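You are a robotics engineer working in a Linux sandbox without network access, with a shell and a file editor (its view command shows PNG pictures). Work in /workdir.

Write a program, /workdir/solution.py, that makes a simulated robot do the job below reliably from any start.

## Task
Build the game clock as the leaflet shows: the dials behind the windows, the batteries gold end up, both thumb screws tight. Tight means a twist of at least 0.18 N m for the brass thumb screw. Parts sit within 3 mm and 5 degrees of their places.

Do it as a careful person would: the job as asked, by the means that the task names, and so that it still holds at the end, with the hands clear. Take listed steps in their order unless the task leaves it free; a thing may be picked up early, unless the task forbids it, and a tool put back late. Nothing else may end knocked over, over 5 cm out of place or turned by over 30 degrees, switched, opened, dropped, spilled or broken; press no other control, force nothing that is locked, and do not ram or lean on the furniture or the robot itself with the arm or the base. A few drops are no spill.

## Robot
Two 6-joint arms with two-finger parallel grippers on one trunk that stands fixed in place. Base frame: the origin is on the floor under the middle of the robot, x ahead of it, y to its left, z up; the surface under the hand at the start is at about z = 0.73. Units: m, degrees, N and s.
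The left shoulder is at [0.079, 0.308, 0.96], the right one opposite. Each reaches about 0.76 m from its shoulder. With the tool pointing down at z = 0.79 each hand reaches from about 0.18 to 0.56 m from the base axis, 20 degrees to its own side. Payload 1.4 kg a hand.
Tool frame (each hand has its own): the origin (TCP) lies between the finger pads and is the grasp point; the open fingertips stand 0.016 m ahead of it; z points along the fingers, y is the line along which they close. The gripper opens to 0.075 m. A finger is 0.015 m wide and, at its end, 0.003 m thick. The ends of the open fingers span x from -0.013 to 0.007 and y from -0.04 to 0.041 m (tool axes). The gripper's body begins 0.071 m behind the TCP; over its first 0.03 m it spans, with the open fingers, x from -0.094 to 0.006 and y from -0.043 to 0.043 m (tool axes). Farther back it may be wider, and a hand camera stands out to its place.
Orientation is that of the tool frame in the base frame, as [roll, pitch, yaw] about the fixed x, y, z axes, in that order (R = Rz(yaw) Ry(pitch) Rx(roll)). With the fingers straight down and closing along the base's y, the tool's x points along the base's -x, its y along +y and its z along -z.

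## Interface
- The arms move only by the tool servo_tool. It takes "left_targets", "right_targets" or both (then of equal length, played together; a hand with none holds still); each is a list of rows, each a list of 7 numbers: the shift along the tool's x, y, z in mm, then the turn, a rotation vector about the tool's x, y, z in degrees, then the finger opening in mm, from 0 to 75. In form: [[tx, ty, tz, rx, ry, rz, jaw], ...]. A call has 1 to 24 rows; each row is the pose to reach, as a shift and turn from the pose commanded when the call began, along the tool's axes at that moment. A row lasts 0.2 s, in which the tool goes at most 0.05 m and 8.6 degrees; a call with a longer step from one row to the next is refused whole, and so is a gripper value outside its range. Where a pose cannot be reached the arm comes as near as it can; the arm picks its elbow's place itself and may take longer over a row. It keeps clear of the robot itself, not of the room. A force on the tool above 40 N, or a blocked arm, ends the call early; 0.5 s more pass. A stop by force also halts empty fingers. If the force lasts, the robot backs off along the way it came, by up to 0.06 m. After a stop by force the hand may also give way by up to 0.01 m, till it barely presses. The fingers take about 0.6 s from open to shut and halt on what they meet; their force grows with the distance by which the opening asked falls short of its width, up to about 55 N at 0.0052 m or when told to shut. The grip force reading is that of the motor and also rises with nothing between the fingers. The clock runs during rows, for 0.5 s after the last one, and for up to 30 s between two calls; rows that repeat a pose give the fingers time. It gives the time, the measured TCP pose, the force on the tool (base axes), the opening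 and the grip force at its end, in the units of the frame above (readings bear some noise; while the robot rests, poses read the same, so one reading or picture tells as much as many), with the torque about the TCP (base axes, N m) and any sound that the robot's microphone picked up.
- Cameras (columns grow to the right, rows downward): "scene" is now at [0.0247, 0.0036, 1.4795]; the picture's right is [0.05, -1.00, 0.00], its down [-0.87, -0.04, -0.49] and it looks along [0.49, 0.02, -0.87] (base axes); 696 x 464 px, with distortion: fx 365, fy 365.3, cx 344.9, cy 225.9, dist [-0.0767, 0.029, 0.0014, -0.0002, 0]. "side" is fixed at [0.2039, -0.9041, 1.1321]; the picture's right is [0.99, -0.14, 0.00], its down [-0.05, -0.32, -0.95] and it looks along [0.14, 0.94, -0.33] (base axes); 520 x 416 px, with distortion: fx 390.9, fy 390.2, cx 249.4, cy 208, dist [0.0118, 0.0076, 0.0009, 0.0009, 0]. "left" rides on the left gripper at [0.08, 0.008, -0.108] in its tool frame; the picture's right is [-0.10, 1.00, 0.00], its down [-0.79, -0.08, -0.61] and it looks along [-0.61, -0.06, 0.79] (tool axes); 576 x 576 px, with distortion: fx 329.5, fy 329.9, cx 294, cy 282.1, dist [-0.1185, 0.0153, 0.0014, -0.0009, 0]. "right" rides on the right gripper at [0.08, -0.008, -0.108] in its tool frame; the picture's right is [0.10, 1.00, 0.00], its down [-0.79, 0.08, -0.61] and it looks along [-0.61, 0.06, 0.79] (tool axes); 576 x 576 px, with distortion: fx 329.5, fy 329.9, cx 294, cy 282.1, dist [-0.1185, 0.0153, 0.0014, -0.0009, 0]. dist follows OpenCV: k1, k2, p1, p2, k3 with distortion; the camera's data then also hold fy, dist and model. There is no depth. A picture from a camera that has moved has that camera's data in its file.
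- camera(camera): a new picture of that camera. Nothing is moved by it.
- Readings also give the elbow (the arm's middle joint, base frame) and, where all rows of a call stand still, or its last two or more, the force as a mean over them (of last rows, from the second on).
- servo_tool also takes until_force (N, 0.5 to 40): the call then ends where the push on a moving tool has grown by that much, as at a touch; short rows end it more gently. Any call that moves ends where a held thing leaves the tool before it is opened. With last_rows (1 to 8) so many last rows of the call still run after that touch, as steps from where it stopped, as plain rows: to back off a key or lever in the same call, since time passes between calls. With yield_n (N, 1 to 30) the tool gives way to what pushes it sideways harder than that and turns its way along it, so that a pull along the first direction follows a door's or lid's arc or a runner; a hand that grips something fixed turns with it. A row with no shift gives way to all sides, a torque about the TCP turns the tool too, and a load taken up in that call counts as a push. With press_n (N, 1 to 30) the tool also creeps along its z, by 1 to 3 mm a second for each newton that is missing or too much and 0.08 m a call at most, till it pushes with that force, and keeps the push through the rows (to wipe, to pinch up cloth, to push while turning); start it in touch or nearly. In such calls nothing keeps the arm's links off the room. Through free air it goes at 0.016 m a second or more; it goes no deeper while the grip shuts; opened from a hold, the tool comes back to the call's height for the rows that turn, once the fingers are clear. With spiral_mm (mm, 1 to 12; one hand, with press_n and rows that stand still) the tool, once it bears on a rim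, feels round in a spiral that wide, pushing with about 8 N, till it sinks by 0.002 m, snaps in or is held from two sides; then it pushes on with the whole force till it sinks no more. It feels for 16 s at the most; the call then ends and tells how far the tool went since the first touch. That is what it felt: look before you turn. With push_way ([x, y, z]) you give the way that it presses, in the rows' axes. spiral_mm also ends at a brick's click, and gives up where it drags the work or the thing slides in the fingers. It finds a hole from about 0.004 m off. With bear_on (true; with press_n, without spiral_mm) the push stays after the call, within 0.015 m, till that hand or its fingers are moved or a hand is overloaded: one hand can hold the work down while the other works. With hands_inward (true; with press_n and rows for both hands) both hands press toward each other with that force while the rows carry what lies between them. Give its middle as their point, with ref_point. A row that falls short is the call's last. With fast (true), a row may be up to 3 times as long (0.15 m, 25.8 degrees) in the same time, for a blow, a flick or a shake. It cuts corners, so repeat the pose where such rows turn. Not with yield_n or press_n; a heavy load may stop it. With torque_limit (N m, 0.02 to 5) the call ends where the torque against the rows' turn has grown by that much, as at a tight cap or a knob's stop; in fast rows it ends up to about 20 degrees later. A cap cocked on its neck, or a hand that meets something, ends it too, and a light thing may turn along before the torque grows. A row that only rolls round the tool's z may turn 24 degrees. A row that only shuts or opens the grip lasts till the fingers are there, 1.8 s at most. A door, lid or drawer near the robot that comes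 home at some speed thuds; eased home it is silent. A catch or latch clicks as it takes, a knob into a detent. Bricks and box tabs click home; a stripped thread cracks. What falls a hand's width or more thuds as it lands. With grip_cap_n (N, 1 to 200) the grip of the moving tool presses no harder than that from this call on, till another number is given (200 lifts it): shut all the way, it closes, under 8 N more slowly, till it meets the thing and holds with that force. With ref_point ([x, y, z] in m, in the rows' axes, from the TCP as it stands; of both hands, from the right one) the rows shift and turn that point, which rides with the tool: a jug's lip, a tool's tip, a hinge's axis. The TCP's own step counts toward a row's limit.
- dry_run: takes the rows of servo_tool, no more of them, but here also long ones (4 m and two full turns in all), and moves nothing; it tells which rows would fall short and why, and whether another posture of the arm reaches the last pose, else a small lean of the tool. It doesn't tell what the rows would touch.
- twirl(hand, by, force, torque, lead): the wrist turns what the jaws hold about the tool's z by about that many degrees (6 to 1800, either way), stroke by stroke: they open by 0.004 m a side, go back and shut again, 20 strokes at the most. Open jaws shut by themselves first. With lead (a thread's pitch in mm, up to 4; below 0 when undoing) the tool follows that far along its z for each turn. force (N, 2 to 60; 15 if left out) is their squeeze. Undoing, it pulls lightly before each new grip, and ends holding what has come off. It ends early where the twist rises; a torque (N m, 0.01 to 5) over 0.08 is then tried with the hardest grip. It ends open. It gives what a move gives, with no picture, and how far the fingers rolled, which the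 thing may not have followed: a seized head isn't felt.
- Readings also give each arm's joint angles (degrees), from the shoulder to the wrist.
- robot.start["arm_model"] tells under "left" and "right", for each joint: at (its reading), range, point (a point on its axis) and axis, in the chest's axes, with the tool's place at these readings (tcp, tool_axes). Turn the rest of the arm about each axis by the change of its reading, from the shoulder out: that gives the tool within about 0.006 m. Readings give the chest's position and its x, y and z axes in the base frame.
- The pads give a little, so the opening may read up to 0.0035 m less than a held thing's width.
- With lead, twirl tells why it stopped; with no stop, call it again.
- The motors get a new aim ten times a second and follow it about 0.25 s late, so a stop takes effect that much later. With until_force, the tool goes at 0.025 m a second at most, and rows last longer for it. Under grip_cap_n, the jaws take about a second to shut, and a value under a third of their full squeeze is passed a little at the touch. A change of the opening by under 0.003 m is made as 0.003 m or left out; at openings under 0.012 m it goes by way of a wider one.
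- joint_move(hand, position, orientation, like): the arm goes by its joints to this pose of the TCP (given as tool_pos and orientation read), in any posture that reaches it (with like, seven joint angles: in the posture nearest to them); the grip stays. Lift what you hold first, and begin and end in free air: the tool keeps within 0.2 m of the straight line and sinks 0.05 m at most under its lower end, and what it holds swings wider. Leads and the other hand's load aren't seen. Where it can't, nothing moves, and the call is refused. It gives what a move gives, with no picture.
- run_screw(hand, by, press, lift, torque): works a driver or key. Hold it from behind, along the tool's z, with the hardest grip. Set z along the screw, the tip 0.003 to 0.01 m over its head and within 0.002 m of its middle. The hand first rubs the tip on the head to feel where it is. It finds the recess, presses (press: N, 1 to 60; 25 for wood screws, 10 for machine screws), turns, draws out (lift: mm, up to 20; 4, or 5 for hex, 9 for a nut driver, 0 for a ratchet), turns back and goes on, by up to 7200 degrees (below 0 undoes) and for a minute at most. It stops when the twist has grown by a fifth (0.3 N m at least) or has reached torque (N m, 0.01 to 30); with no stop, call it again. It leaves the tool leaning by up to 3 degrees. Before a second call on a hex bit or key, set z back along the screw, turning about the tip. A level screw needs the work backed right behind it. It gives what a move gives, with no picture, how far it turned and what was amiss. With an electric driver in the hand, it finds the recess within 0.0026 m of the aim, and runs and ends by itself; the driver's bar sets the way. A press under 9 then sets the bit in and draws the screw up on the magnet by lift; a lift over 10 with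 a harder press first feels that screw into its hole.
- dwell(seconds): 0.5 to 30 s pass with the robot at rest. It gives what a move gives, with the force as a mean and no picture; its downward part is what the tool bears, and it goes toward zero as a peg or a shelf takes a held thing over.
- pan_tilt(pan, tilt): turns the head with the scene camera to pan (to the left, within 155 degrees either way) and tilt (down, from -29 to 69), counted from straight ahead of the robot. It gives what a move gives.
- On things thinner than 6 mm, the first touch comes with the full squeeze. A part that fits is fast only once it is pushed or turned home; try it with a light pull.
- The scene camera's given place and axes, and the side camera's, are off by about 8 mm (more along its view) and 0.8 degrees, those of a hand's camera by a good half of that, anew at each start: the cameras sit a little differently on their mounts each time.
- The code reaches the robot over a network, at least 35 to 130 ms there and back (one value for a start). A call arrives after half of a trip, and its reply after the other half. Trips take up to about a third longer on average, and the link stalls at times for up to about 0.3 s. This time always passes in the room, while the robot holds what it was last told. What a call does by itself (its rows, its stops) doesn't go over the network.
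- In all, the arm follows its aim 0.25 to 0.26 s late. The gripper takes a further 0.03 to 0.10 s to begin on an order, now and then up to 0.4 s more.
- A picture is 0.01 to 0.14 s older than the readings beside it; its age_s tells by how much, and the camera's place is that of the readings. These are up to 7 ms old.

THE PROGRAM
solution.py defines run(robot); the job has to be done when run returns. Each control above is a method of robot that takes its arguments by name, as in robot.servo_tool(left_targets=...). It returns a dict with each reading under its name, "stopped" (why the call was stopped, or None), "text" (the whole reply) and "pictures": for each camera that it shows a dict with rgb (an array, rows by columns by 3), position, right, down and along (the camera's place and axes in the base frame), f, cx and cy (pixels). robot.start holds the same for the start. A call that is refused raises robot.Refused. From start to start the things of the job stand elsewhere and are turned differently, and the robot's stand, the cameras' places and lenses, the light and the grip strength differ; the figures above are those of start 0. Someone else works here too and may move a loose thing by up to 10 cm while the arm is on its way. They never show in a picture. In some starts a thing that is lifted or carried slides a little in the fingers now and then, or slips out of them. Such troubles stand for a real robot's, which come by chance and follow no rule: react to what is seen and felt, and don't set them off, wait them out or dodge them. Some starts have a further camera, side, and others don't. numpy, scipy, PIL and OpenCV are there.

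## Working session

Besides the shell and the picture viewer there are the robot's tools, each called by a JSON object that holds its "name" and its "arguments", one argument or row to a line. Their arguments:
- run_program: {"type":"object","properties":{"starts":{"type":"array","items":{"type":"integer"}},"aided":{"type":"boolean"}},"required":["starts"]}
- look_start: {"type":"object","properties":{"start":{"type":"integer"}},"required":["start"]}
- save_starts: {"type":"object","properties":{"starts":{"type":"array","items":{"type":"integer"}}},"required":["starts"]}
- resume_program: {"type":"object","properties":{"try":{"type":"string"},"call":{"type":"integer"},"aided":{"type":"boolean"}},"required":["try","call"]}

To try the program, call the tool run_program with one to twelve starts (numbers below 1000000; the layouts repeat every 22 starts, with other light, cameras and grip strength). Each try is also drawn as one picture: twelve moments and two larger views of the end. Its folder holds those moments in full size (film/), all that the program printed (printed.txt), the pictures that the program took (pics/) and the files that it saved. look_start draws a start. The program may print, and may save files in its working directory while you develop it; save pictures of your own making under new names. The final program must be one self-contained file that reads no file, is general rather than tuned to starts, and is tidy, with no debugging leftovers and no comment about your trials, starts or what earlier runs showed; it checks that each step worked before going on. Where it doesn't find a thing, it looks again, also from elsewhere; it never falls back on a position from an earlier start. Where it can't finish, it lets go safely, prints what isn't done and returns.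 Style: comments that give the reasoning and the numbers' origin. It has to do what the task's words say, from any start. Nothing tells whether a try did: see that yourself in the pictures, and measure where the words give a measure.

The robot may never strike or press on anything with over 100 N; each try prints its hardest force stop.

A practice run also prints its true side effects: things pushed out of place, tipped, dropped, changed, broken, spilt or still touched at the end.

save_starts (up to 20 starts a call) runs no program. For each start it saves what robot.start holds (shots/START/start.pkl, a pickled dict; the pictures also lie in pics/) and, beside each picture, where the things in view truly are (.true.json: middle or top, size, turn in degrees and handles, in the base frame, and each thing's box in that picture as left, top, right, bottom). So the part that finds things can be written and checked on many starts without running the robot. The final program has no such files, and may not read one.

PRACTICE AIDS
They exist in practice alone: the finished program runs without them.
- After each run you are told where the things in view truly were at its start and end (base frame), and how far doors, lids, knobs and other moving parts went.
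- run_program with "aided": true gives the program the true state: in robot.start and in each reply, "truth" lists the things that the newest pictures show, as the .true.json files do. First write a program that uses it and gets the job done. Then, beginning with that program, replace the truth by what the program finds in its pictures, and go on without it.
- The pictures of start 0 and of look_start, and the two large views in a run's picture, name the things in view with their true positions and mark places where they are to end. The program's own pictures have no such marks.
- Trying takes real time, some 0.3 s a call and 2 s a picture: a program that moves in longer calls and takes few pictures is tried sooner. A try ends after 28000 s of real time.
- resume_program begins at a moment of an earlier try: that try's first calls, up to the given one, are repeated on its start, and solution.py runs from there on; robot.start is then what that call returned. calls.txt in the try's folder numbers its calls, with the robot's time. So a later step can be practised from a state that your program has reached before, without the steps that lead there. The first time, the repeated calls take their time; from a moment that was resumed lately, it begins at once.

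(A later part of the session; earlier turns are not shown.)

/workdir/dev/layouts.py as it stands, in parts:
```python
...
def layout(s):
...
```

View /workdir/v/a.png

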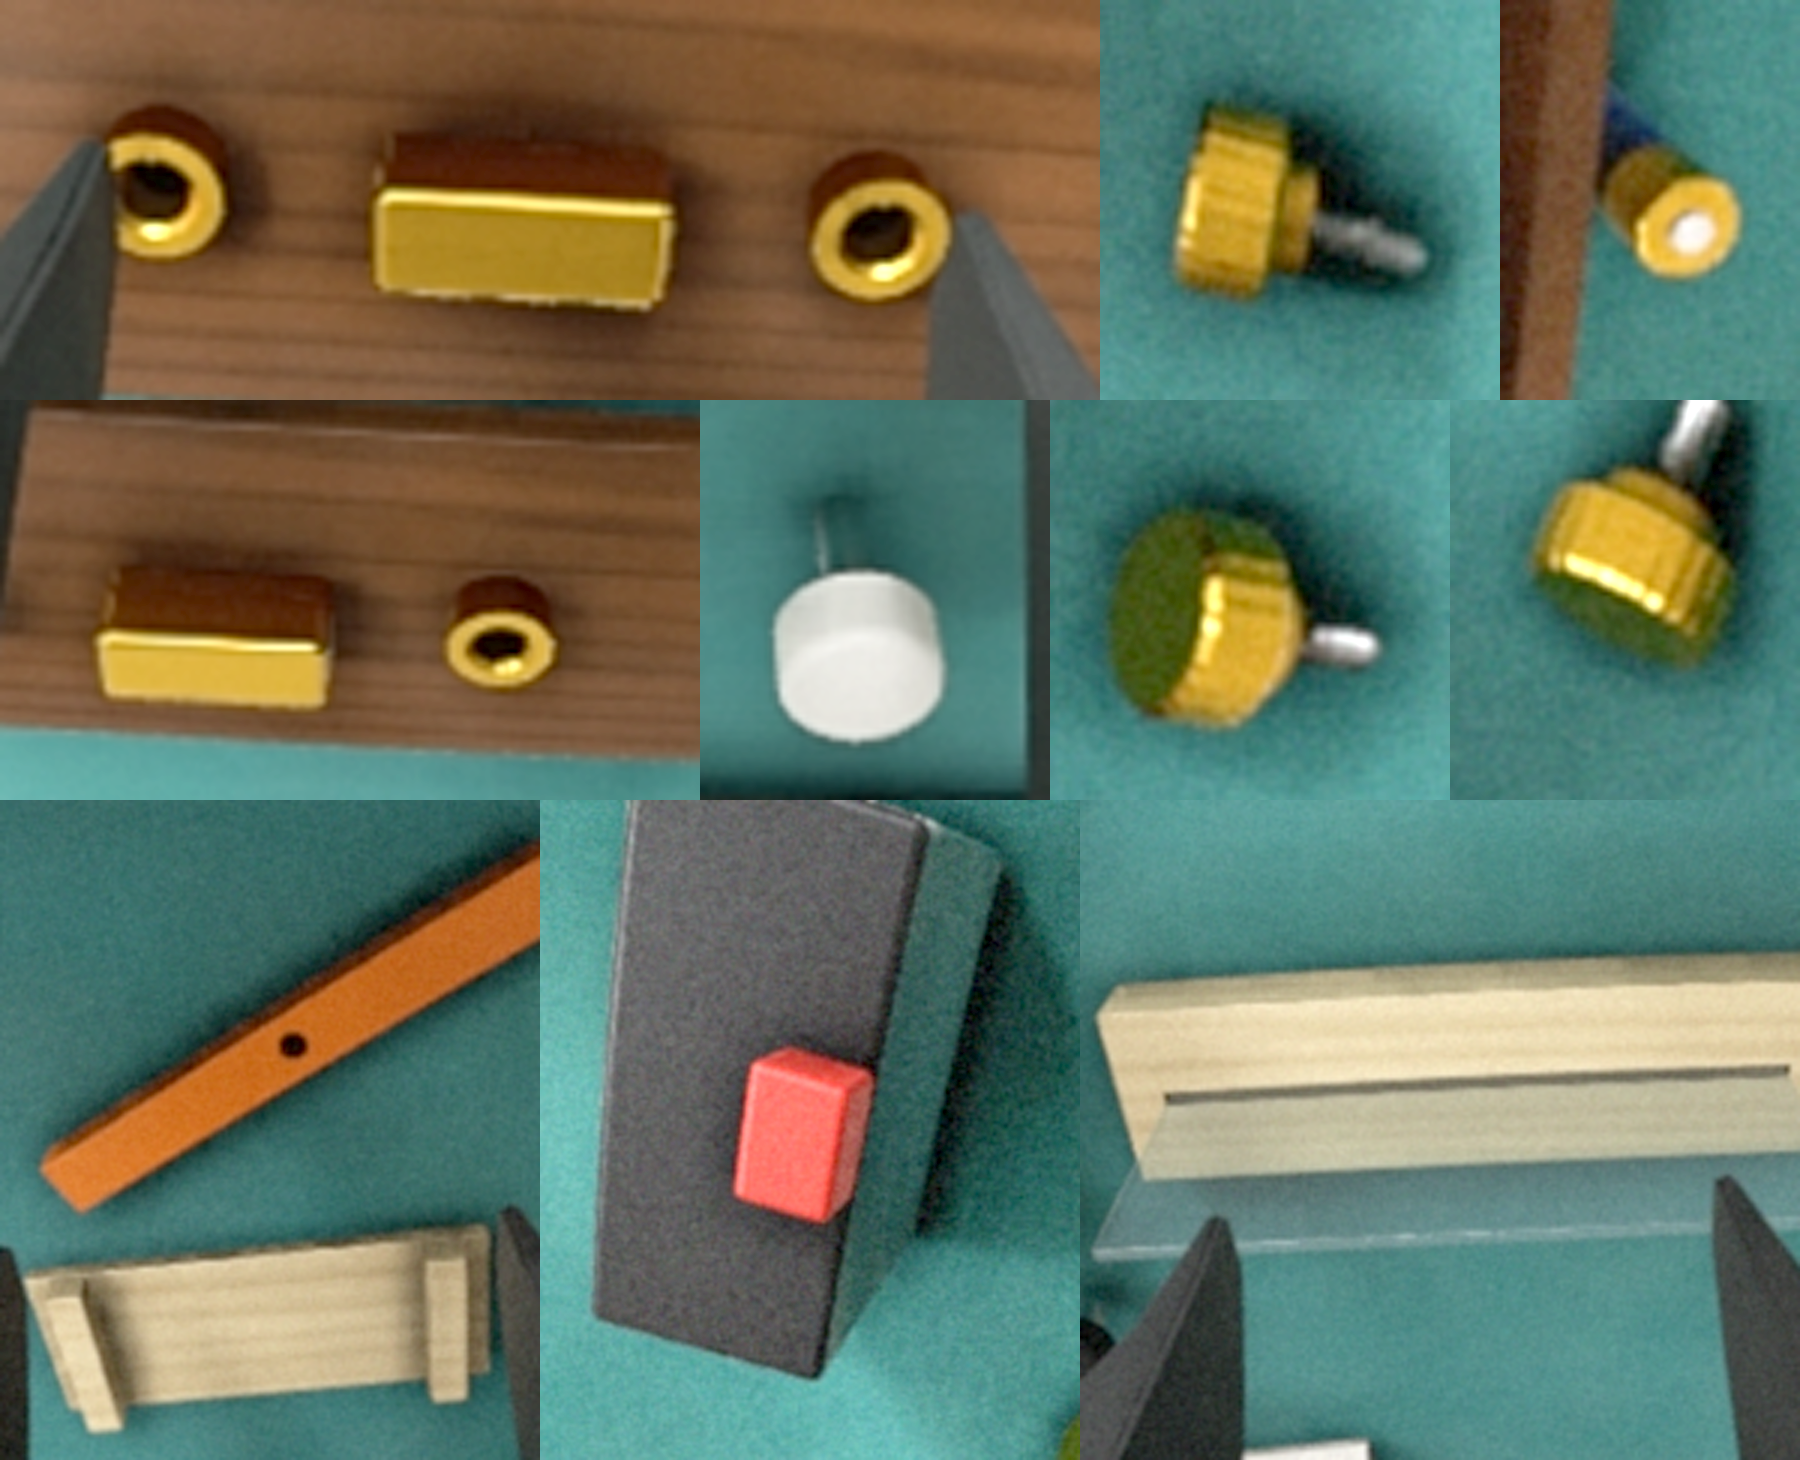

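```bash
cd /workdir; ls -la . dev src runs; wc -l dev/*.py; cat dev/kin0.py dev/x.py
```

```text
.:
total 44
drwxr-xr-x  9 agent agent 4096 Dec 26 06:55 .
drwxr-xr-x 22 root  root  4096 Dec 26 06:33 ..
drwxr-xr-x  3 agent agent 4096 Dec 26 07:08 dev
drwxr-xr-x  2 agent agent 4096 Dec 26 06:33 pics
drwxr-xr-x  8 agent agent 4096 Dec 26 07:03 runs
drwxr-xr-x 62 agent agent 4096 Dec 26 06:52 shots
-rw-r--r--  1 agent agent 1863 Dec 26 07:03 solution.py
drwxr-xr-x  2 agent agent 4096 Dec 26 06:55 src
drwxr-xr-x  3 agent agent 4096 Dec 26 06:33 start0
drwxr-xr-x  2 agent agent 4096 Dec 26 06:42 v

dev:
total 13076
drwxr-xr-x 3 agent agent    4096 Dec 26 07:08 .
drwxr-xr-x 9 agent agent    4096 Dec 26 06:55 ..
-rw-r--r-- 1 agent agent  113270 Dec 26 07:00 006_start26.pnp
-rw-r--r-- 1 agent agent  113270 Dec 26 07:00 006_start4.pnp
-rw-r--r-- 1 agent agent  113270 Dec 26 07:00 006_start48.pnp
-rw-r--r-- 1 agent agent 7967862 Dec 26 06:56 V4.pkl
-rw-r--r-- 1 agent agent 4979988 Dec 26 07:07 V7.pkl
drwxr-xr-x 2 agent agent    4096 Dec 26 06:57 __pycache__
-rw-r--r-- 1 agent agent    5922 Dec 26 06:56 edge0.py
-rw-r--r-- 1 agent agent    2075 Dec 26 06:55 geo0.py
-rw-r--r-- 1 agent agent    1498 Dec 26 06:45 kin0.py
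-rw-r--r-- 1 agent agent     947 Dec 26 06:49 layouts.py
-rw-r--r-- 1 agent agent     610 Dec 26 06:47 sheet.py
-rw-r--r-- 1 agent agent    1133 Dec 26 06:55 t1.py
-rw-r--r-- 1 agent agent     954 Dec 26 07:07 t10.py
-rw-r--r-- 1 agent agent    1003 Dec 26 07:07 t11.py
-rw-r--r-- 1 agent agent     974 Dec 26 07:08 t12.py
-rw-r--r-- 1 agent agent     680 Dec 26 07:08 t13.py
-rw-r--r-- 1 agent agent    2106 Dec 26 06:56 t2.py
-rw-r--r-- 1 agent agent     851 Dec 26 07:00 t3.py
-rw-r--r-- 1 agent agent    1478 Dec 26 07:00 t4.py
-rw-r--r-- 1 agent agent    2279 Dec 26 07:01 t5.py
-rw-r--r-- 1 agent agent    1862 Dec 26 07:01 t6.py
-rw-r--r-- 1 agent agent    1111 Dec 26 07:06 t7.py
-rw-r--r-- 1 agent agent     699 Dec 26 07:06 t8.py
-rw-r--r-- 1 agent agent    1898 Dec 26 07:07 t9.py
-rw-r--r-- 1 agent agent    3251 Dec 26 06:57 x.py

runs:
total 32
drwxr-xr-x 8 agent agent 4096 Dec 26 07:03 .
drwxr-xr-x 9 agent agent 4096 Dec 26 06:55 ..
drwxr-xr-x 4 agent agent 4096 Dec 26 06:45 003_start0
drwxr-xr-x 4 agent agent 4096 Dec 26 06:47 004_start4
drwxr-xr-x 4 agent agent 4096 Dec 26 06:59 006_start26
drwxr-xr-x 4 agent agent 4096 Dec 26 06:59 006_start4
drwxr-xr-x 4 agent agent 4096 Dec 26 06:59 006_start48
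drwxr-xr-x 4 agent agent 4096 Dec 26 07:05 007_start26

src:
total 8
drwxr-xr-x 2 agent agent 4096 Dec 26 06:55 .
drwxr-xr-x 9 agent agent 4096 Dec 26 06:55 ..
   87 dev/edge0.py
   37 dev/geo0.py
   27 dev/kin0.py
   13 dev/layouts.py
   13 dev/sheet.py
   15 dev/t1.py
   15 dev/t10.py
   18 dev/t11.py
   16 dev/t12.py
    7 dev/t13.py
   29 dev/t2.py
   14 dev/t3.py
   21 dev/t4.py
   34 dev/t5.py
   22 dev/t6.py
   19 dev/t7.py
   14 dev/t8.py
   25 dev/t9.py
   55 dev/x.py
  481 total
import numpy as np
from scipy.spatial.transform import Rotation as Rot
def rx(a): c,s=np.cos(a),np.sin(a); return np.array([[1,0,0],[0,c,-s],[0,s,c]])
def ry(a): c,s=np.cos(a),np.sin(a); return np.array([[c,0,s],[0,1,0],[-s,0,c]])
def rz(a): c,s=np.cos(a),np.sin(a); return np.array([[c,-s,0],[s,c,0],[0,0,1]])
DOWN=np.diag([-1.,1,-1])
LO=np.radians([-148,-88,-88,-178,-88,-118]); HI=np.radians([173,118,85,-2,88,118])
def qn(hand,j):
    j=np.radians(np.array(j,float)); s=-1 if hand=='left' else 1
    return np.array([s*j[0],j[1],j[3]-np.pi/2,j[4]-np.pi/2,-s*(j[5]-np.pi/2),-s*j[6]])
def fk(hand,q):
    p=np.array([0.06,0.3 if hand=='left' else -0.3,0.96]);R=rz(q[0])
    p=p+R@[0.02,0,0];R=R@ry(q[1]);p=p+R@[0,0,0.264];R=R@ry(q[2]);p=p+R@[0.245,0,0.06];R=R@ry(q[3])
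    p=p+R@[0,0,-0.074];R=R@rx(q[4])@rz(q[5]);p=p+R@[-0.044,0,-0.1663]
    return p,R@DOWN
def ik(hand,p,R):
    M=R@DOWN; W=p-M@[-0.044,0,-0.1663]-[0.06,0.3 if hand=='left' else -0.3,0.96]
    q1=np.arctan2(W[1],W[0]); N=rz(-q1)@M
    pitch=np.arctan2(N[0,2],N[2,2]); q5=-np.arcsin(N[1,2]); q6=np.arctan2(N[1,0],N[1,1])
    r=np.hypot(W[0],W[1])-0.02+0.074*np.sin(pitch); z=W[2]+0.074*np.cos(pitch)
    L1=0.264;L2=np.hypot(.245,.06);d=np.hypot(r,z)
    c=(d*d-L1*L1-L2*L2)/(2*L1*L2)
    if abs(c)>1: return None
    e=np.arccos(c); q2=np.arctan2(r,z)-np.arctan2(L2*np.sin(e),L1+L2*np.cos(e)); q3=e-np.arctan2(.245,.06)
    q=np.array([q1,q2,q3,pitch-q2-q3,q5,q6])
    if (q<LO).any() or (q>HI).any(): return None
    return q
import sys, time, pickle, numpy as np
sys.path.insert(0,'/workdir/dev')
from kin0 import *
np.set_printoptions(precision=4,suppress=True,linewidth=200)
class X:
    def __init__(s,robot):
        s.r=robot; s.last=robot.start; s.log=[]; s.cmd={}; s.jaw={'left':75,'right':75}
        for h in ['left','right']: s.cmd[h]=s.pose(h)
    def pose(s,h):
        return np.array(s.last[h+'_tool_pos']),Rot.from_euler('xyz',s.last[h+'_orientation'],degrees=True).as_matrix()
    def call(s,name,**k):
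        r=getattr(s.r,name)(**k)
        if 'time_s' in r: s.last=r
        s.log.append((name,k,{a:b for a,b in r.items() if a!='text'},{h:(s.cmd[h][0].copy(),s.cmd[h][1].copy()) for h in s.cmd}))
        return r
    def save(s): pickle.dump((s.r.start,s.log),open('log.pkl','wb'))
    def jm(s,h,p,R):
        s.cmd[h]=(np.array(p,float),R)
        r=s.call('joint_move',hand=h,position=[float(v) for v in p],orientation=[float(v) for v in Rot.from_matrix(R).as_euler('xyz',degrees=True)])
        return r
    def go(s,h,p,R=None,jaw=None,step=0.03,astep=6,hold=0,**k):
        p0,R0=s.cmd[h]; p=np.array(p,float); R=R0 if R is None else R
        if jaw is not None: s.jaw[h]=jaw
        d=R0.T@(p-p0); w=Rot.from_matrix(R0.T@R).as_rotvec(degrees=True)
        n=int(max(1,np.ceil(np.linalg.norm(d)/step),np.ceil(np.linalg.norm(w)/astep)))
        if n+hold>24:
            s.go(h,(p+p0)/2,R0@Rot.from_rotvec(w/2,degrees=True).as_matrix(),jaw,step,astep,0,**k); return s.go(h,p,R,jaw,step,astep,hold,**k)
        rows=[[float(v) for v in np.r_[d*1000*min(i,n)/n,w*min(i,n)/n,s.jaw[h]]] for i in range(1,n+1+hold)]
        s.cmd[h]=(p,R)
        return s.call('servo_tool',**{h+'_targets':rows},**k)
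    def show(s,h,tag=''):
        p,R=s.pose(h);pc,Rc=s.cmd[h]
        print(tag,'t',s.last['time_s'],'p',p,'err mm',np.round((p-pc)*1000,1),'deg',np.round(Rot.from_matrix(R@Rc.T).as_rotvec(degrees=True),1),'F',s.last[h+'_contact_force'],'w',s.last[h+'_width'],s.last[h+'_grip_force'],s.last['stopped'])
    def cam(s,c): return s.call('camera',camera=c)
def ori(hand,p,pitch=0,yaw=0):
    az=np.arctan2(p[1]-(0.3 if hand=='left' else -0.3),p[0]-0.06)
    return rz(az)@ry(-np.radians(pitch))@rz(np.radians(yaw))@DOWN
def _goq(s,h,q,jaw=None,hold=0,rate=7,**k):
    p0,R0=s.cmd[h]; q0=ik(h,p0,R0)
    if jaw is not None: s.jaw[h]=jaw
    n=1
    while True:
        P=[fk(h,q0+(q-q0)*i/n) for i in range(n+1)]
        if all(np.linalg.norm(a[0]-b[0])<.04 and Rot.from_matrix(a[1].T@b[1]).magnitude()<np.radians(rate) for a,b in zip(P,P[1:])): break
        n+=1
    P=P[1:]+[P[-1]]*hold
    while P:
        p0,R0=s.cmd[h]; part,P=P[:24],P[24:]
        rows=[[float(v) for v in np.r_[R0.T@(p-p0)*1000,Rot.from_matrix(R0.T@R).as_rotvec(degrees=True),s.jaw[h]]] for p,R in part]
        s.cmd[h]=part[-1]; r=s.call('servo_tool',**{h+'_targets':rows},**k)
    return r
X.goq=_goq
CAMT={'left':np.array([[-0.0985,-0.7863,-0.61,0.0798],[0.9951,-0.0774,-0.0607,0.0083],[0.0005,-0.613,0.79,-0.1081],[0,0,0,1]]),'right':np.array([[0.0965,-0.787,-0.6093,0.0795],[0.9953,0.0768,0.0585,-0.008],[0.001,-0.6122,0.7907,-0.1087],[0,0,0,1]])}
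def incam(h,p,R,P):
    c=CAMT[h];v=c[:3,:3].T@(R.T@(np.array(P)-p)-c[:3,3]);return v[:2]/max(v[2],1e-3)*329.5+[294,282],v[2]
```

```bash
cd /workdir; cat dev/geo0.py dev/edge0.py dev/layouts.py; cat solution.py
```

```text
import numpy as np, cv2, pickle, json
from scipy.spatial.transform import Rotation as Rot
from scipy.optimize import least_squares
from kin0 import *
np.set_printoptions(precision=4,suppress=True,linewidth=200)
def pose(R=None,p=(0,0,0)):
    T=np.eye(4); T[:3,3]=p
    if R is not None: T[:3,:3]=R
    return T
def inv(T): return pose(T[:3,:3].T,-T[:3,:3].T@T[:3,3])
def ap(T,P): return np.asarray(P)@T[:3,:3].T+T[:3,3]
def exp6(v): return pose(Rot.from_rotvec(v[3:]).as_matrix(),v[:3])
def log6(T): return np.r_[T[:3,3],Rot.from_matrix(T[:3,:3]).as_rotvec()]
def camT(p):
    R=np.array([p['right'],p['down'],p['along']]).T; U,_,V=np.linalg.svd(R); return pose(U@V,p['position'])
def proj(p,P):
    P=np.asarray(P,float); x=P[...,0]/P[...,2];y=P[...,1]/P[...,2];k1,k2,p1,p2,k3=p['dist'];r=x*x+y*y;g=1+r*(k1+r*(k2+r*k3))
    return np.stack([p['f']*(x*g+2*p1*x*y+p2*(r+2*x*x))+p['cx'],p['fy']*(y*g+p1*(r+2*y*y)+2*p2*x*y)+p['cy']],-1)
def rays(p,uv):
    K=np.array([[p['f'],0,p['cx']],[0,p['fy'],p['cy']],[0,0,1]])
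    xy=cv2.undistortPointsIter(np.asarray(uv,float).reshape(-1,1,2),K,np.array(p['dist'],float),None,None,(3,30,1e-9)).reshape(-1,2)
    return np.c_[xy,np.ones(len(xy))]
def load(run):
    import glob
    d=glob.glob(f'/workdir/runs/{run}*')[0]; S,L=pickle.load(open(d+'/log.pkl','rb')); out=[];last=S
    for name,k,r,cmd in L:
        if 'time_s' in r: last=r
        if name=='camera': out.append((k['camera'],r['pictures'][k['camera']],last))
    return S,L,out
def toolT(r,h): return pose(Rot.from_euler('xyz',r[h+'_orientation'],degrees=True).as_matrix(),r[h+'_tool_pos'])
def zoom(img,box,s,g=None,pts=(),step=10):
    im=cv2.resize(img[box[1]:box[3],box[0]:box[2]],None,fx=s,fy=s,interpolation=cv2.INTER_CUBIC)
    if g: im=np.clip((im/g[0])**g[1]*255,0,255).astype(np.uint8)
    im=np.ascontiguousarray(im)
    for u,v in pts: cv2.circle(im,(int(round(((u-box[0]+.5)*s-.5)*16)),int(round(((v-box[1]+.5)*s-.5)*16))),14,(255,0,255),-1,cv2.LINE_AA,4)
    return im
def save(f,im): cv2.imwrite('/workdir/v/'+f+'.png',np.ascontiguousarray(im[...,::-1]))
from geo0 import *
from scipy.ndimage import map_coordinates
COL={'table':(30,90,85),'wood':(70,38,20),'pine':(175,155,112),'brass':(135,100,18),'orange':(145,58,16),'red':(135,28,28),'blue':(8,28,75),'black':(16,16,18),'grey':(32,34,38),'white':(180,180,175),'steel':(90,90,88),'hole':(6,6,6),'hand':(40,40,39),'glass':(55,100,105)}
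NAMES=list(COL); CI={n:i for i,n in enumerate(NAMES)}; RGB=np.array([COL[n] for n in NAMES],float)
MIX=np.array([[1,-.5,-.5],[0,.87,-.87],[.2,.2,.2]])
def box(c,x,y,z):
    b=np.array([x,y,z],float)/1000; return ('box',pose(None,b.mean(1)),np.abs(b[:,1]-b[:,0])/2,CI[c])
def cyl(c,r,z,at=(0,0),axis='z'):
    z=np.array(z,float)/1000;a=np.array(at)/1000
    T=pose(None,[a[0],a[1],z.mean()]) if axis=='z' else pose(rx(np.pi/2),[a[0],z.mean(),a[1]])
    return ('cyl',T,np.array([r/1000,r/1000,abs(z[1]-z[0])/2]),CI[c])
def cast(prims,D):
    """prims in camera frame"""
    n=len(D);best=np.full(n,np.inf);col=np.zeros(n,int);N=np.zeros((n,3))
    for kind,T,h,c in prims:
        R=T[:3,:3];o=-R.T@T[:3,3];d=D@R;d=np.where(np.abs(d)<1e-12,1e-12,d)
        lo=(-np.sign(d)*h-o)/d;hi=(np.sign(d)*h-o)/d
        if kind=='cyl':
            a=d[:,0]**2+d[:,1]**2;b=d[:,0]*o[0]+d[:,1]*o[1];q=b*b-a*(o[0]**2+o[1]**2-h[0]**2);s=np.sqrt(np.maximum(q,0))
            lo[:,0]=lo[:,1]=(-b-s)/a;hi[:,0]=hi[:,1]=np.where(q>0,(-b+s)/a,-np.inf)
        t=lo.max(1);k=np.flatnonzero((t<hi.min(1))&(t>0)&(t<best))
        if not len(k): continue
        f=lo[k].argmax(1);nn=np.eye(3)[f]*-np.sign(d[k])
        if kind=='cyl': side=f<2;nn[side]=((o+d[k]*t[k,None])*[1,1,0]/h[0])[side]
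        best[k]=t[k];col[k]=c;N[k]=nn@R.T
    return best,col,N
def edges(prim,eye,step,counts=None):
    kind,T,h,c=prim;P=[];Dr=[];cn=[]
    def cnt(L,m):
        n=counts[len(cn)] if counts else max(m,int(L/step)); cn.append(n); return n
    def seg(a,b):
        n=cnt(np.linalg.norm(b-a),1);s=(np.arange(n)+.5)/n;P.append(a+s[:,None]*(b-a));Dr.append(np.tile((b-a)/np.linalg.norm(b-a),(n,1)))
    if kind=='box':
        for k in range(3):
            for s1 in(-1,1):
                for s2 in(-1,1):
                    a=np.roll([-1,s1,s2],k)*h;b=np.roll([1,s1,s2],k)*h;seg(a,b)
    else:
        for z in(-h[2],h[2]):
            n=cnt(2*np.pi*h[0],10);a=(np.arange(n)+.5)/n*2*np.pi;P.append(np.c_[h[0]*np.cos(a),h[0]*np.sin(a),np.full(n,z)]);Dr.append(np.c_[-np.sin(a),np.cos(a),0*a])
        e=ap(inv(T),eye);a0=np.arctan2(e[1],e[0]);da=np.arccos(min(1,h[0]/np.hypot(e[0],e[1])))
        for a in(a0-da,a0+da): seg(np.array([h[0]*np.cos(a),h[0]*np.sin(a),-h[2]]),np.array([h[0]*np.cos(a),h[0]*np.sin(a),h[2]]))
    return ap(T,np.vstack(P)),np.vstack(Dr)@T[:3,:3].T,cn
def moved(prims,T): return [(k,T@t,h,c) for k,t,h,c in prims]
def measure(p,feat,mask,prims,others,reach,px=4):
    """prims, others in camera frame. returns counts, idx, uv target, normal, weight"""
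    dist=np.mean([np.linalg.norm(t[:3,3]) for _,t,_,_ in prims]);E=[edges(q,np.zeros(3),dist*px/p['f']) for q in prims]
    P=np.vstack([e[0] for e in E]);Dr=np.vstack([e[1] for e in E]);idx=np.arange(len(P))
    ok=(P[:,2]>.02)&(np.hypot(P[:,0],P[:,1])<1.45*P[:,2]);P,Dr,idx=P[ok],Dr[ok],idx[ok]
    uv=proj(p,P);H,W=mask.shape;ok=(uv>3).all(1)&(uv[:,0]<W-4)&(uv[:,1]<H-4);P,Dr,idx,uv=P[ok],Dr[ok],idx[ok],uv[ok]
    ok=~mask[uv[:,1].round().astype(int),uv[:,0].round().astype(int)];P,Dr,idx,uv=P[ok],Dr[ok],idx[ok],uv[ok]
    side=np.cross(P,Dr);side/=np.linalg.norm(side,axis=1)[:,None]+1e-12;ray=P/P[:,2:]
    off=side*1.3/p['f'];n=len(P)
    t,c,N=cast(prims+others,np.vstack([ray,ray-off,ray+off]));t=t.reshape(3,n);c=c.reshape(3,n);N=N.reshape(3,n,3)
    vis=t[0]>P[:,2]-.0006
    crease=((N[1]*N[2]).sum(1)<.8)|(np.abs(np.nan_to_num(np.minimum(t[1],9)-np.minimum(t[2],9)))>.006)
    ok=vis&((c[1]!=c[2])|crease)
    P,Dr,idx,uv,side,c=P[ok],Dr[ok],idx[ok],uv[ok],side[ok],c[:,ok]
    tg=proj(p,P+Dr*1e-4)-uv;tg/=np.linalg.norm(tg,axis=1)[:,None]+1e-12;nr=np.c_[-tg[:,1],tg[:,0]]
    nr*=np.sign(((proj(p,P+side*1e-4)-uv)*nr).sum(1))[:,None]
    s=np.arange(-reach-1.5,reach+1.6,.5)
    prof=0
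    for a in(-1.2,0,1.2):
        Q=(uv[:,None]+s[None,:,None]*nr[:,None]+a*tg[:,None]).astype(np.float32)
        prof=prof+cv2.remap(feat,Q[...,0],Q[...,1],cv2.INTER_LINEAR,borderMode=cv2.BORDER_REPLICATE)/3
    g=prof[:,4:]-prof[:,:-4];s=s[2:-2]
    d=(RGB[c[2]]-RGB[c[1]])@MIX.T;same=c[1]==c[2];d[same]=(RGB[c[1]]@MIX.T)[same];d/=np.linalg.norm(d,axis=1)[:,None]
    sc=np.einsum('nsk,nk->ns',g,d);sc[same]=np.abs(sc[same])
    k=(sc[:,1:-1]*np.exp(-.5*(s[1:-1]/(reach*.8))**2)*((sc[:,1:-1]>=sc[:,:-2])&(sc[:,1:-1]>=sc[:,2:]))).argmax(1)+1;r=np.arange(len(k))
    a,b,cc=sc[r,k-1],sc[r,k],sc[r,k+1];at=s[k]+.25*np.clip((a-cc)/np.minimum(a-2*b+cc,-1e-6),-1,1)
    w=np.clip((b-2.5)/15,0,1)*(b>=a)*(b>=cc)
    return [e[2] for e in E],idx,uv+at[:,None]*nr,nr,w,uv
def feats(p): return (cv2.GaussianBlur(p['rgb'].astype(np.float32),(0,0),.7)@MIX.T).astype(np.float32)
def handmask(h):
    m=np.zeros((576,576),np.uint8)
    pts=[(207,253),(218,262),(222,410),(290,405),(385,400),(368,242),(382,242),(460,315),(525,405),(525,576),(70,576),(70,405),(180,280)]
    if h=='right': pts=[(200,230),(212,236),(200,400),(355,400),(362,246),(378,246),(500,400),(500,576),(40,576),(40,385),(120,305)]
    cv2.fillPoly(m,[np.array(pts)],1);return cv2.dilate(m,np.ones((9,9)))>0
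def points(prims,counts): return np.vstack([edges(q,np.zeros(3),1,c)[0] for q,c in zip(prims,counts)])
def fit6(p,feat,mask,model,T,reaches=(25,14,8,4,3,2)):
    """T: object in camera"""
    for reach in reaches:
        pr=moved(model,T);cn,idx,tg,nr,w,uv=measure(p,feat,mask,pr,[],reach)
        X=ap(inv(T),points(pr,cn)[idx]);T0=T
        f=lambda v:np.r_[((proj(p,ap(T0@exp6(v),X))-tg)*nr).sum(1)*np.sqrt(w),v*[100,100,100,10,10,10]]
        s=least_squares(f,np.zeros(6),loss='cauchy',f_scale=max(.5,reach/6),max_nfev=15);T=T0@exp6(s.x)
    return T,s.fun[:-6],w
import json,numpy as np,pickle
SHORT={'wooden clock case':'case','clear dial pane':'pane','clock movement':'movement','blue battery':'battery','black clock plunger':'black','white clock plunger':'white','orange rocker bar':'rocker','wooden clock top':'top','brass thumb screw':'screw','small parts holder':'holder','rocker rest':'rest','pane holder':'stand'}
def layout(s):
    d={}
    for st in [s%22,s%22+22,s%22+44]:
        for c in ['scene','left','right','side']:
            try: t=json.load(open(f'/workdir/shots/{st}/pics/000_{c}.true.json'))
            except: continue
            for th in t['things']:
                if th['name'] not in SHORT: continue
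                k=SHORT[th['name']]
                if not any(kk[0]==k and np.linalg.norm(np.subtract(kk[1],th['centre']))<0.01 for kk in d): d[(k,tuple(th['centre']))]=th
    return sorted([(k[0],np.array(k[1]),th['yaw'],th['tilt']) for k,th in d.items()],key=lambda t:t[0])
import sys; sys.path.insert(0,'/workdir/dev')
from x import *
def run(robot):
    x=X(robot)
    try:
        x.jm('right',[0.28,-0.4,0.98],DOWN); x.jm('left',[0.3,0.35,0.98],DOWN)
        h='left'
        # fine steps
        p=np.array([0.40,0.10,0.93]); x.goq(h,ik(h,p,DOWN)); x.log.append(('mark','fine',{},None))
        for dz in list(range(0,-60,-2))+list(range(-60,0,2)): x.go(h,p+[0,0,dz/1000],DOWN)
        q=ik(h,p,DOWN); x.log.append(('mark','joint',{},None))
        for d in list(np.arange(0,1.6,.08))+list(np.arange(1.6,-.8,-.08)): x.goq(h,q+np.radians(d))
        x.log.append(('mark','inside',{},None))
        for p,R in [([0.485,0.10,0.87],rz(-1.57)@DOWN),([0.485,0.04,0.87],rz(-1.57)@DOWN),([0.46,0.08,0.87],rz(-1.9)@DOWN),([0.52,0.108,0.86],rz(-.4)@ry(-.1)@DOWN),([0.55,0.14,0.87],rz(-.4)@ry(-.3)@DOWN),([0.49,0.15,0.865],rz(1.4)@DOWN),([0.485,0.2,0.865],rz(1.57)@DOWN)]:
            q=ik(h,np.array(p),R)
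            if q is None: print('no',p); continue
            x.goq(h,ik(h,np.array([0.44,0.12,0.91]),rz(-.45)@rz(-q[5]*0+q[5])@DOWN)); x.goq(h,q,hold=1)
            for i in range(3): x.cam(h)
        x.log.append(('mark','gripper',{},None))
        x.goq(h,ik(h,np.array([0.33,0.1,0.93]),DOWN))
        pr=np.array([0.30,-0.10,1.10]);Rr=rz(1.2)@ry(-.85)@DOWN
        x.goq('right',ik('right',pr,Rr))
        for yaw in [-2.2,-1.9,-1.2,-.4,.4,1.2]:
            p=np.array([0.35,0.05,0.88]);R=rz(yaw)@DOWN
            x.goq(h,ik(h,p,R),jaw=75 if yaw!=-1.9 else 14,hold=3); x.cam('right')
        for j in [75,60,45,30,20,14,8,3,0]:
            x.goq(h,ik(h,np.array([0.33,0.1,0.9]),DOWN),jaw=j,hold=4); x.cam(h); x.show(h,j)
        x.goq('right',ik('right',np.array([0.35,-0.25,0.9]),DOWN))
        for j in [75,45,14,0]:
            x.go('right',[0.35,-0.25,0.9],jaw=j,hold=4); x.cam('right'); x.show('right',j)
    finally: x.save()
```

View /workdir/start0/pics/000_scene.png

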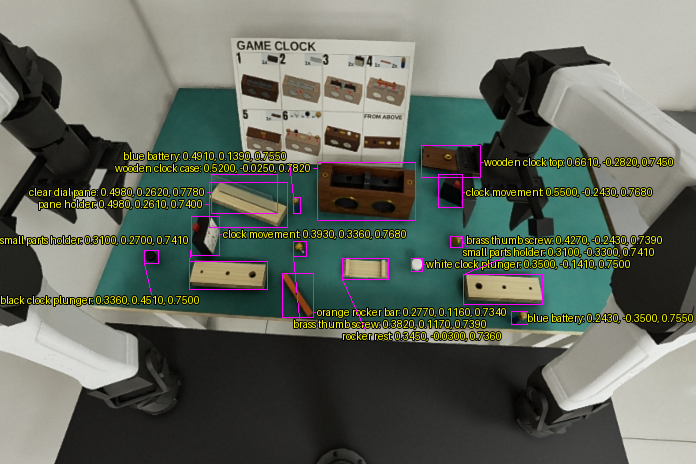

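```bash
cd /workdir/dev; cat > lay_all.py <<'E'
from layouts import *
import cv2
S=[]
for s in range(22):
    L=layout(s)
    im=np.full((330,480,3),255,np.uint8)
    def P(x,y): return (int(240-(y)*300),int(300-x*330/1.1*1.0))
    for y in(.3,-.3):
        cv2.circle(im,P(.06,y),int(.48*300),(200,200,200),1);cv2.circle(im,P(.06,y),int(.61*300),(230,230,230),1)
    SZ={'case':(216,72),'pane':(162,3),'movement':(64,30),'battery':(14,14),'black':(24,24),'white':(24,24),'rocker':(110,12),'top':(216,72),'screw':(24,30),'holder':(160,50),'rest':(100,40),'stand':(190,50)}
    C={'case':(20,40,120),'pane':(255,200,0),'movement':(0,0,0),'battery':(255,0,0),'black':(0,0,0),'white':(180,180,180),'rocker':(0,120,255),'top':(60,100,160),'screw':(0,180,200),'holder':(150,200,220),'rest':(150,200,220),'stand':(150,200,220)}
    for k,c,yaw,t in sorted(L,key=lambda a:a[0] not in('holder','rest','stand')):
        a=np.radians(yaw or 0);R=np.array([[np.cos(a),-np.sin(a)],[np.sin(a),np.cos(a)]]);h=np.array(SZ[k])/2000
        pts=np.array([P(*(c[:2]+R@(h*sg))) for sg in([1,1],[1,-1],[-1,-1],[-1,1])])
        cv2.fillPoly(im,[pts],C[k])
        if k in('case','movement'): cv2.line(im,P(*c[:2]),P(*(c[:2]+R@[0,-.06])),(0,0,255),1)
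    cv2.putText(im,str(s),(5,20),0,.6,(0,0,0))
    S.append(im[40:310,20:440].copy());cv2.putText(S[-1],str(s),(5,20),0,.6,(0,0,0))
S+= [S[0]*0]*2
cv2.imwrite('/workdir/v/lay.png',np.vstack([np.hstack(S[i:i+4]) for i in range(0,24,4)]))
E
OMP_NUM_THREADS=1 python lay_all.py; ls ../runs/004_start4/pics | head -50; ls ../v
```

```text
000_left.json
000_left.png
000_right.json
000_right.png
000_scene.json
000_scene.png
000_side.json
000_side.png
006_left.json
006_left.png
008_left.json
008_left.png
010_left.json
010_left.png
012_left.json
012_left.png
015_left.json
015_left.png
017_left.json
017_left.png
021_left.json
021_left.png
023_left.json
023_left.png
026_left.json
026_left.png
028_left.json
028_left.png
030_left.json
030_left.png
033_left.json
033_left.png
035_left.json
035_left.png
037_left.json
037_left.png
040_left.json
040_left.png
042_left.json
042_left.png
044_left.json
044_left.png
047_right.json
047_right.png
049_right.json
049_right.png
051_right.json
051_right.png
053_right.json
053_right.png
a.png
all0.png
all1.png
b.png
lay.png
```

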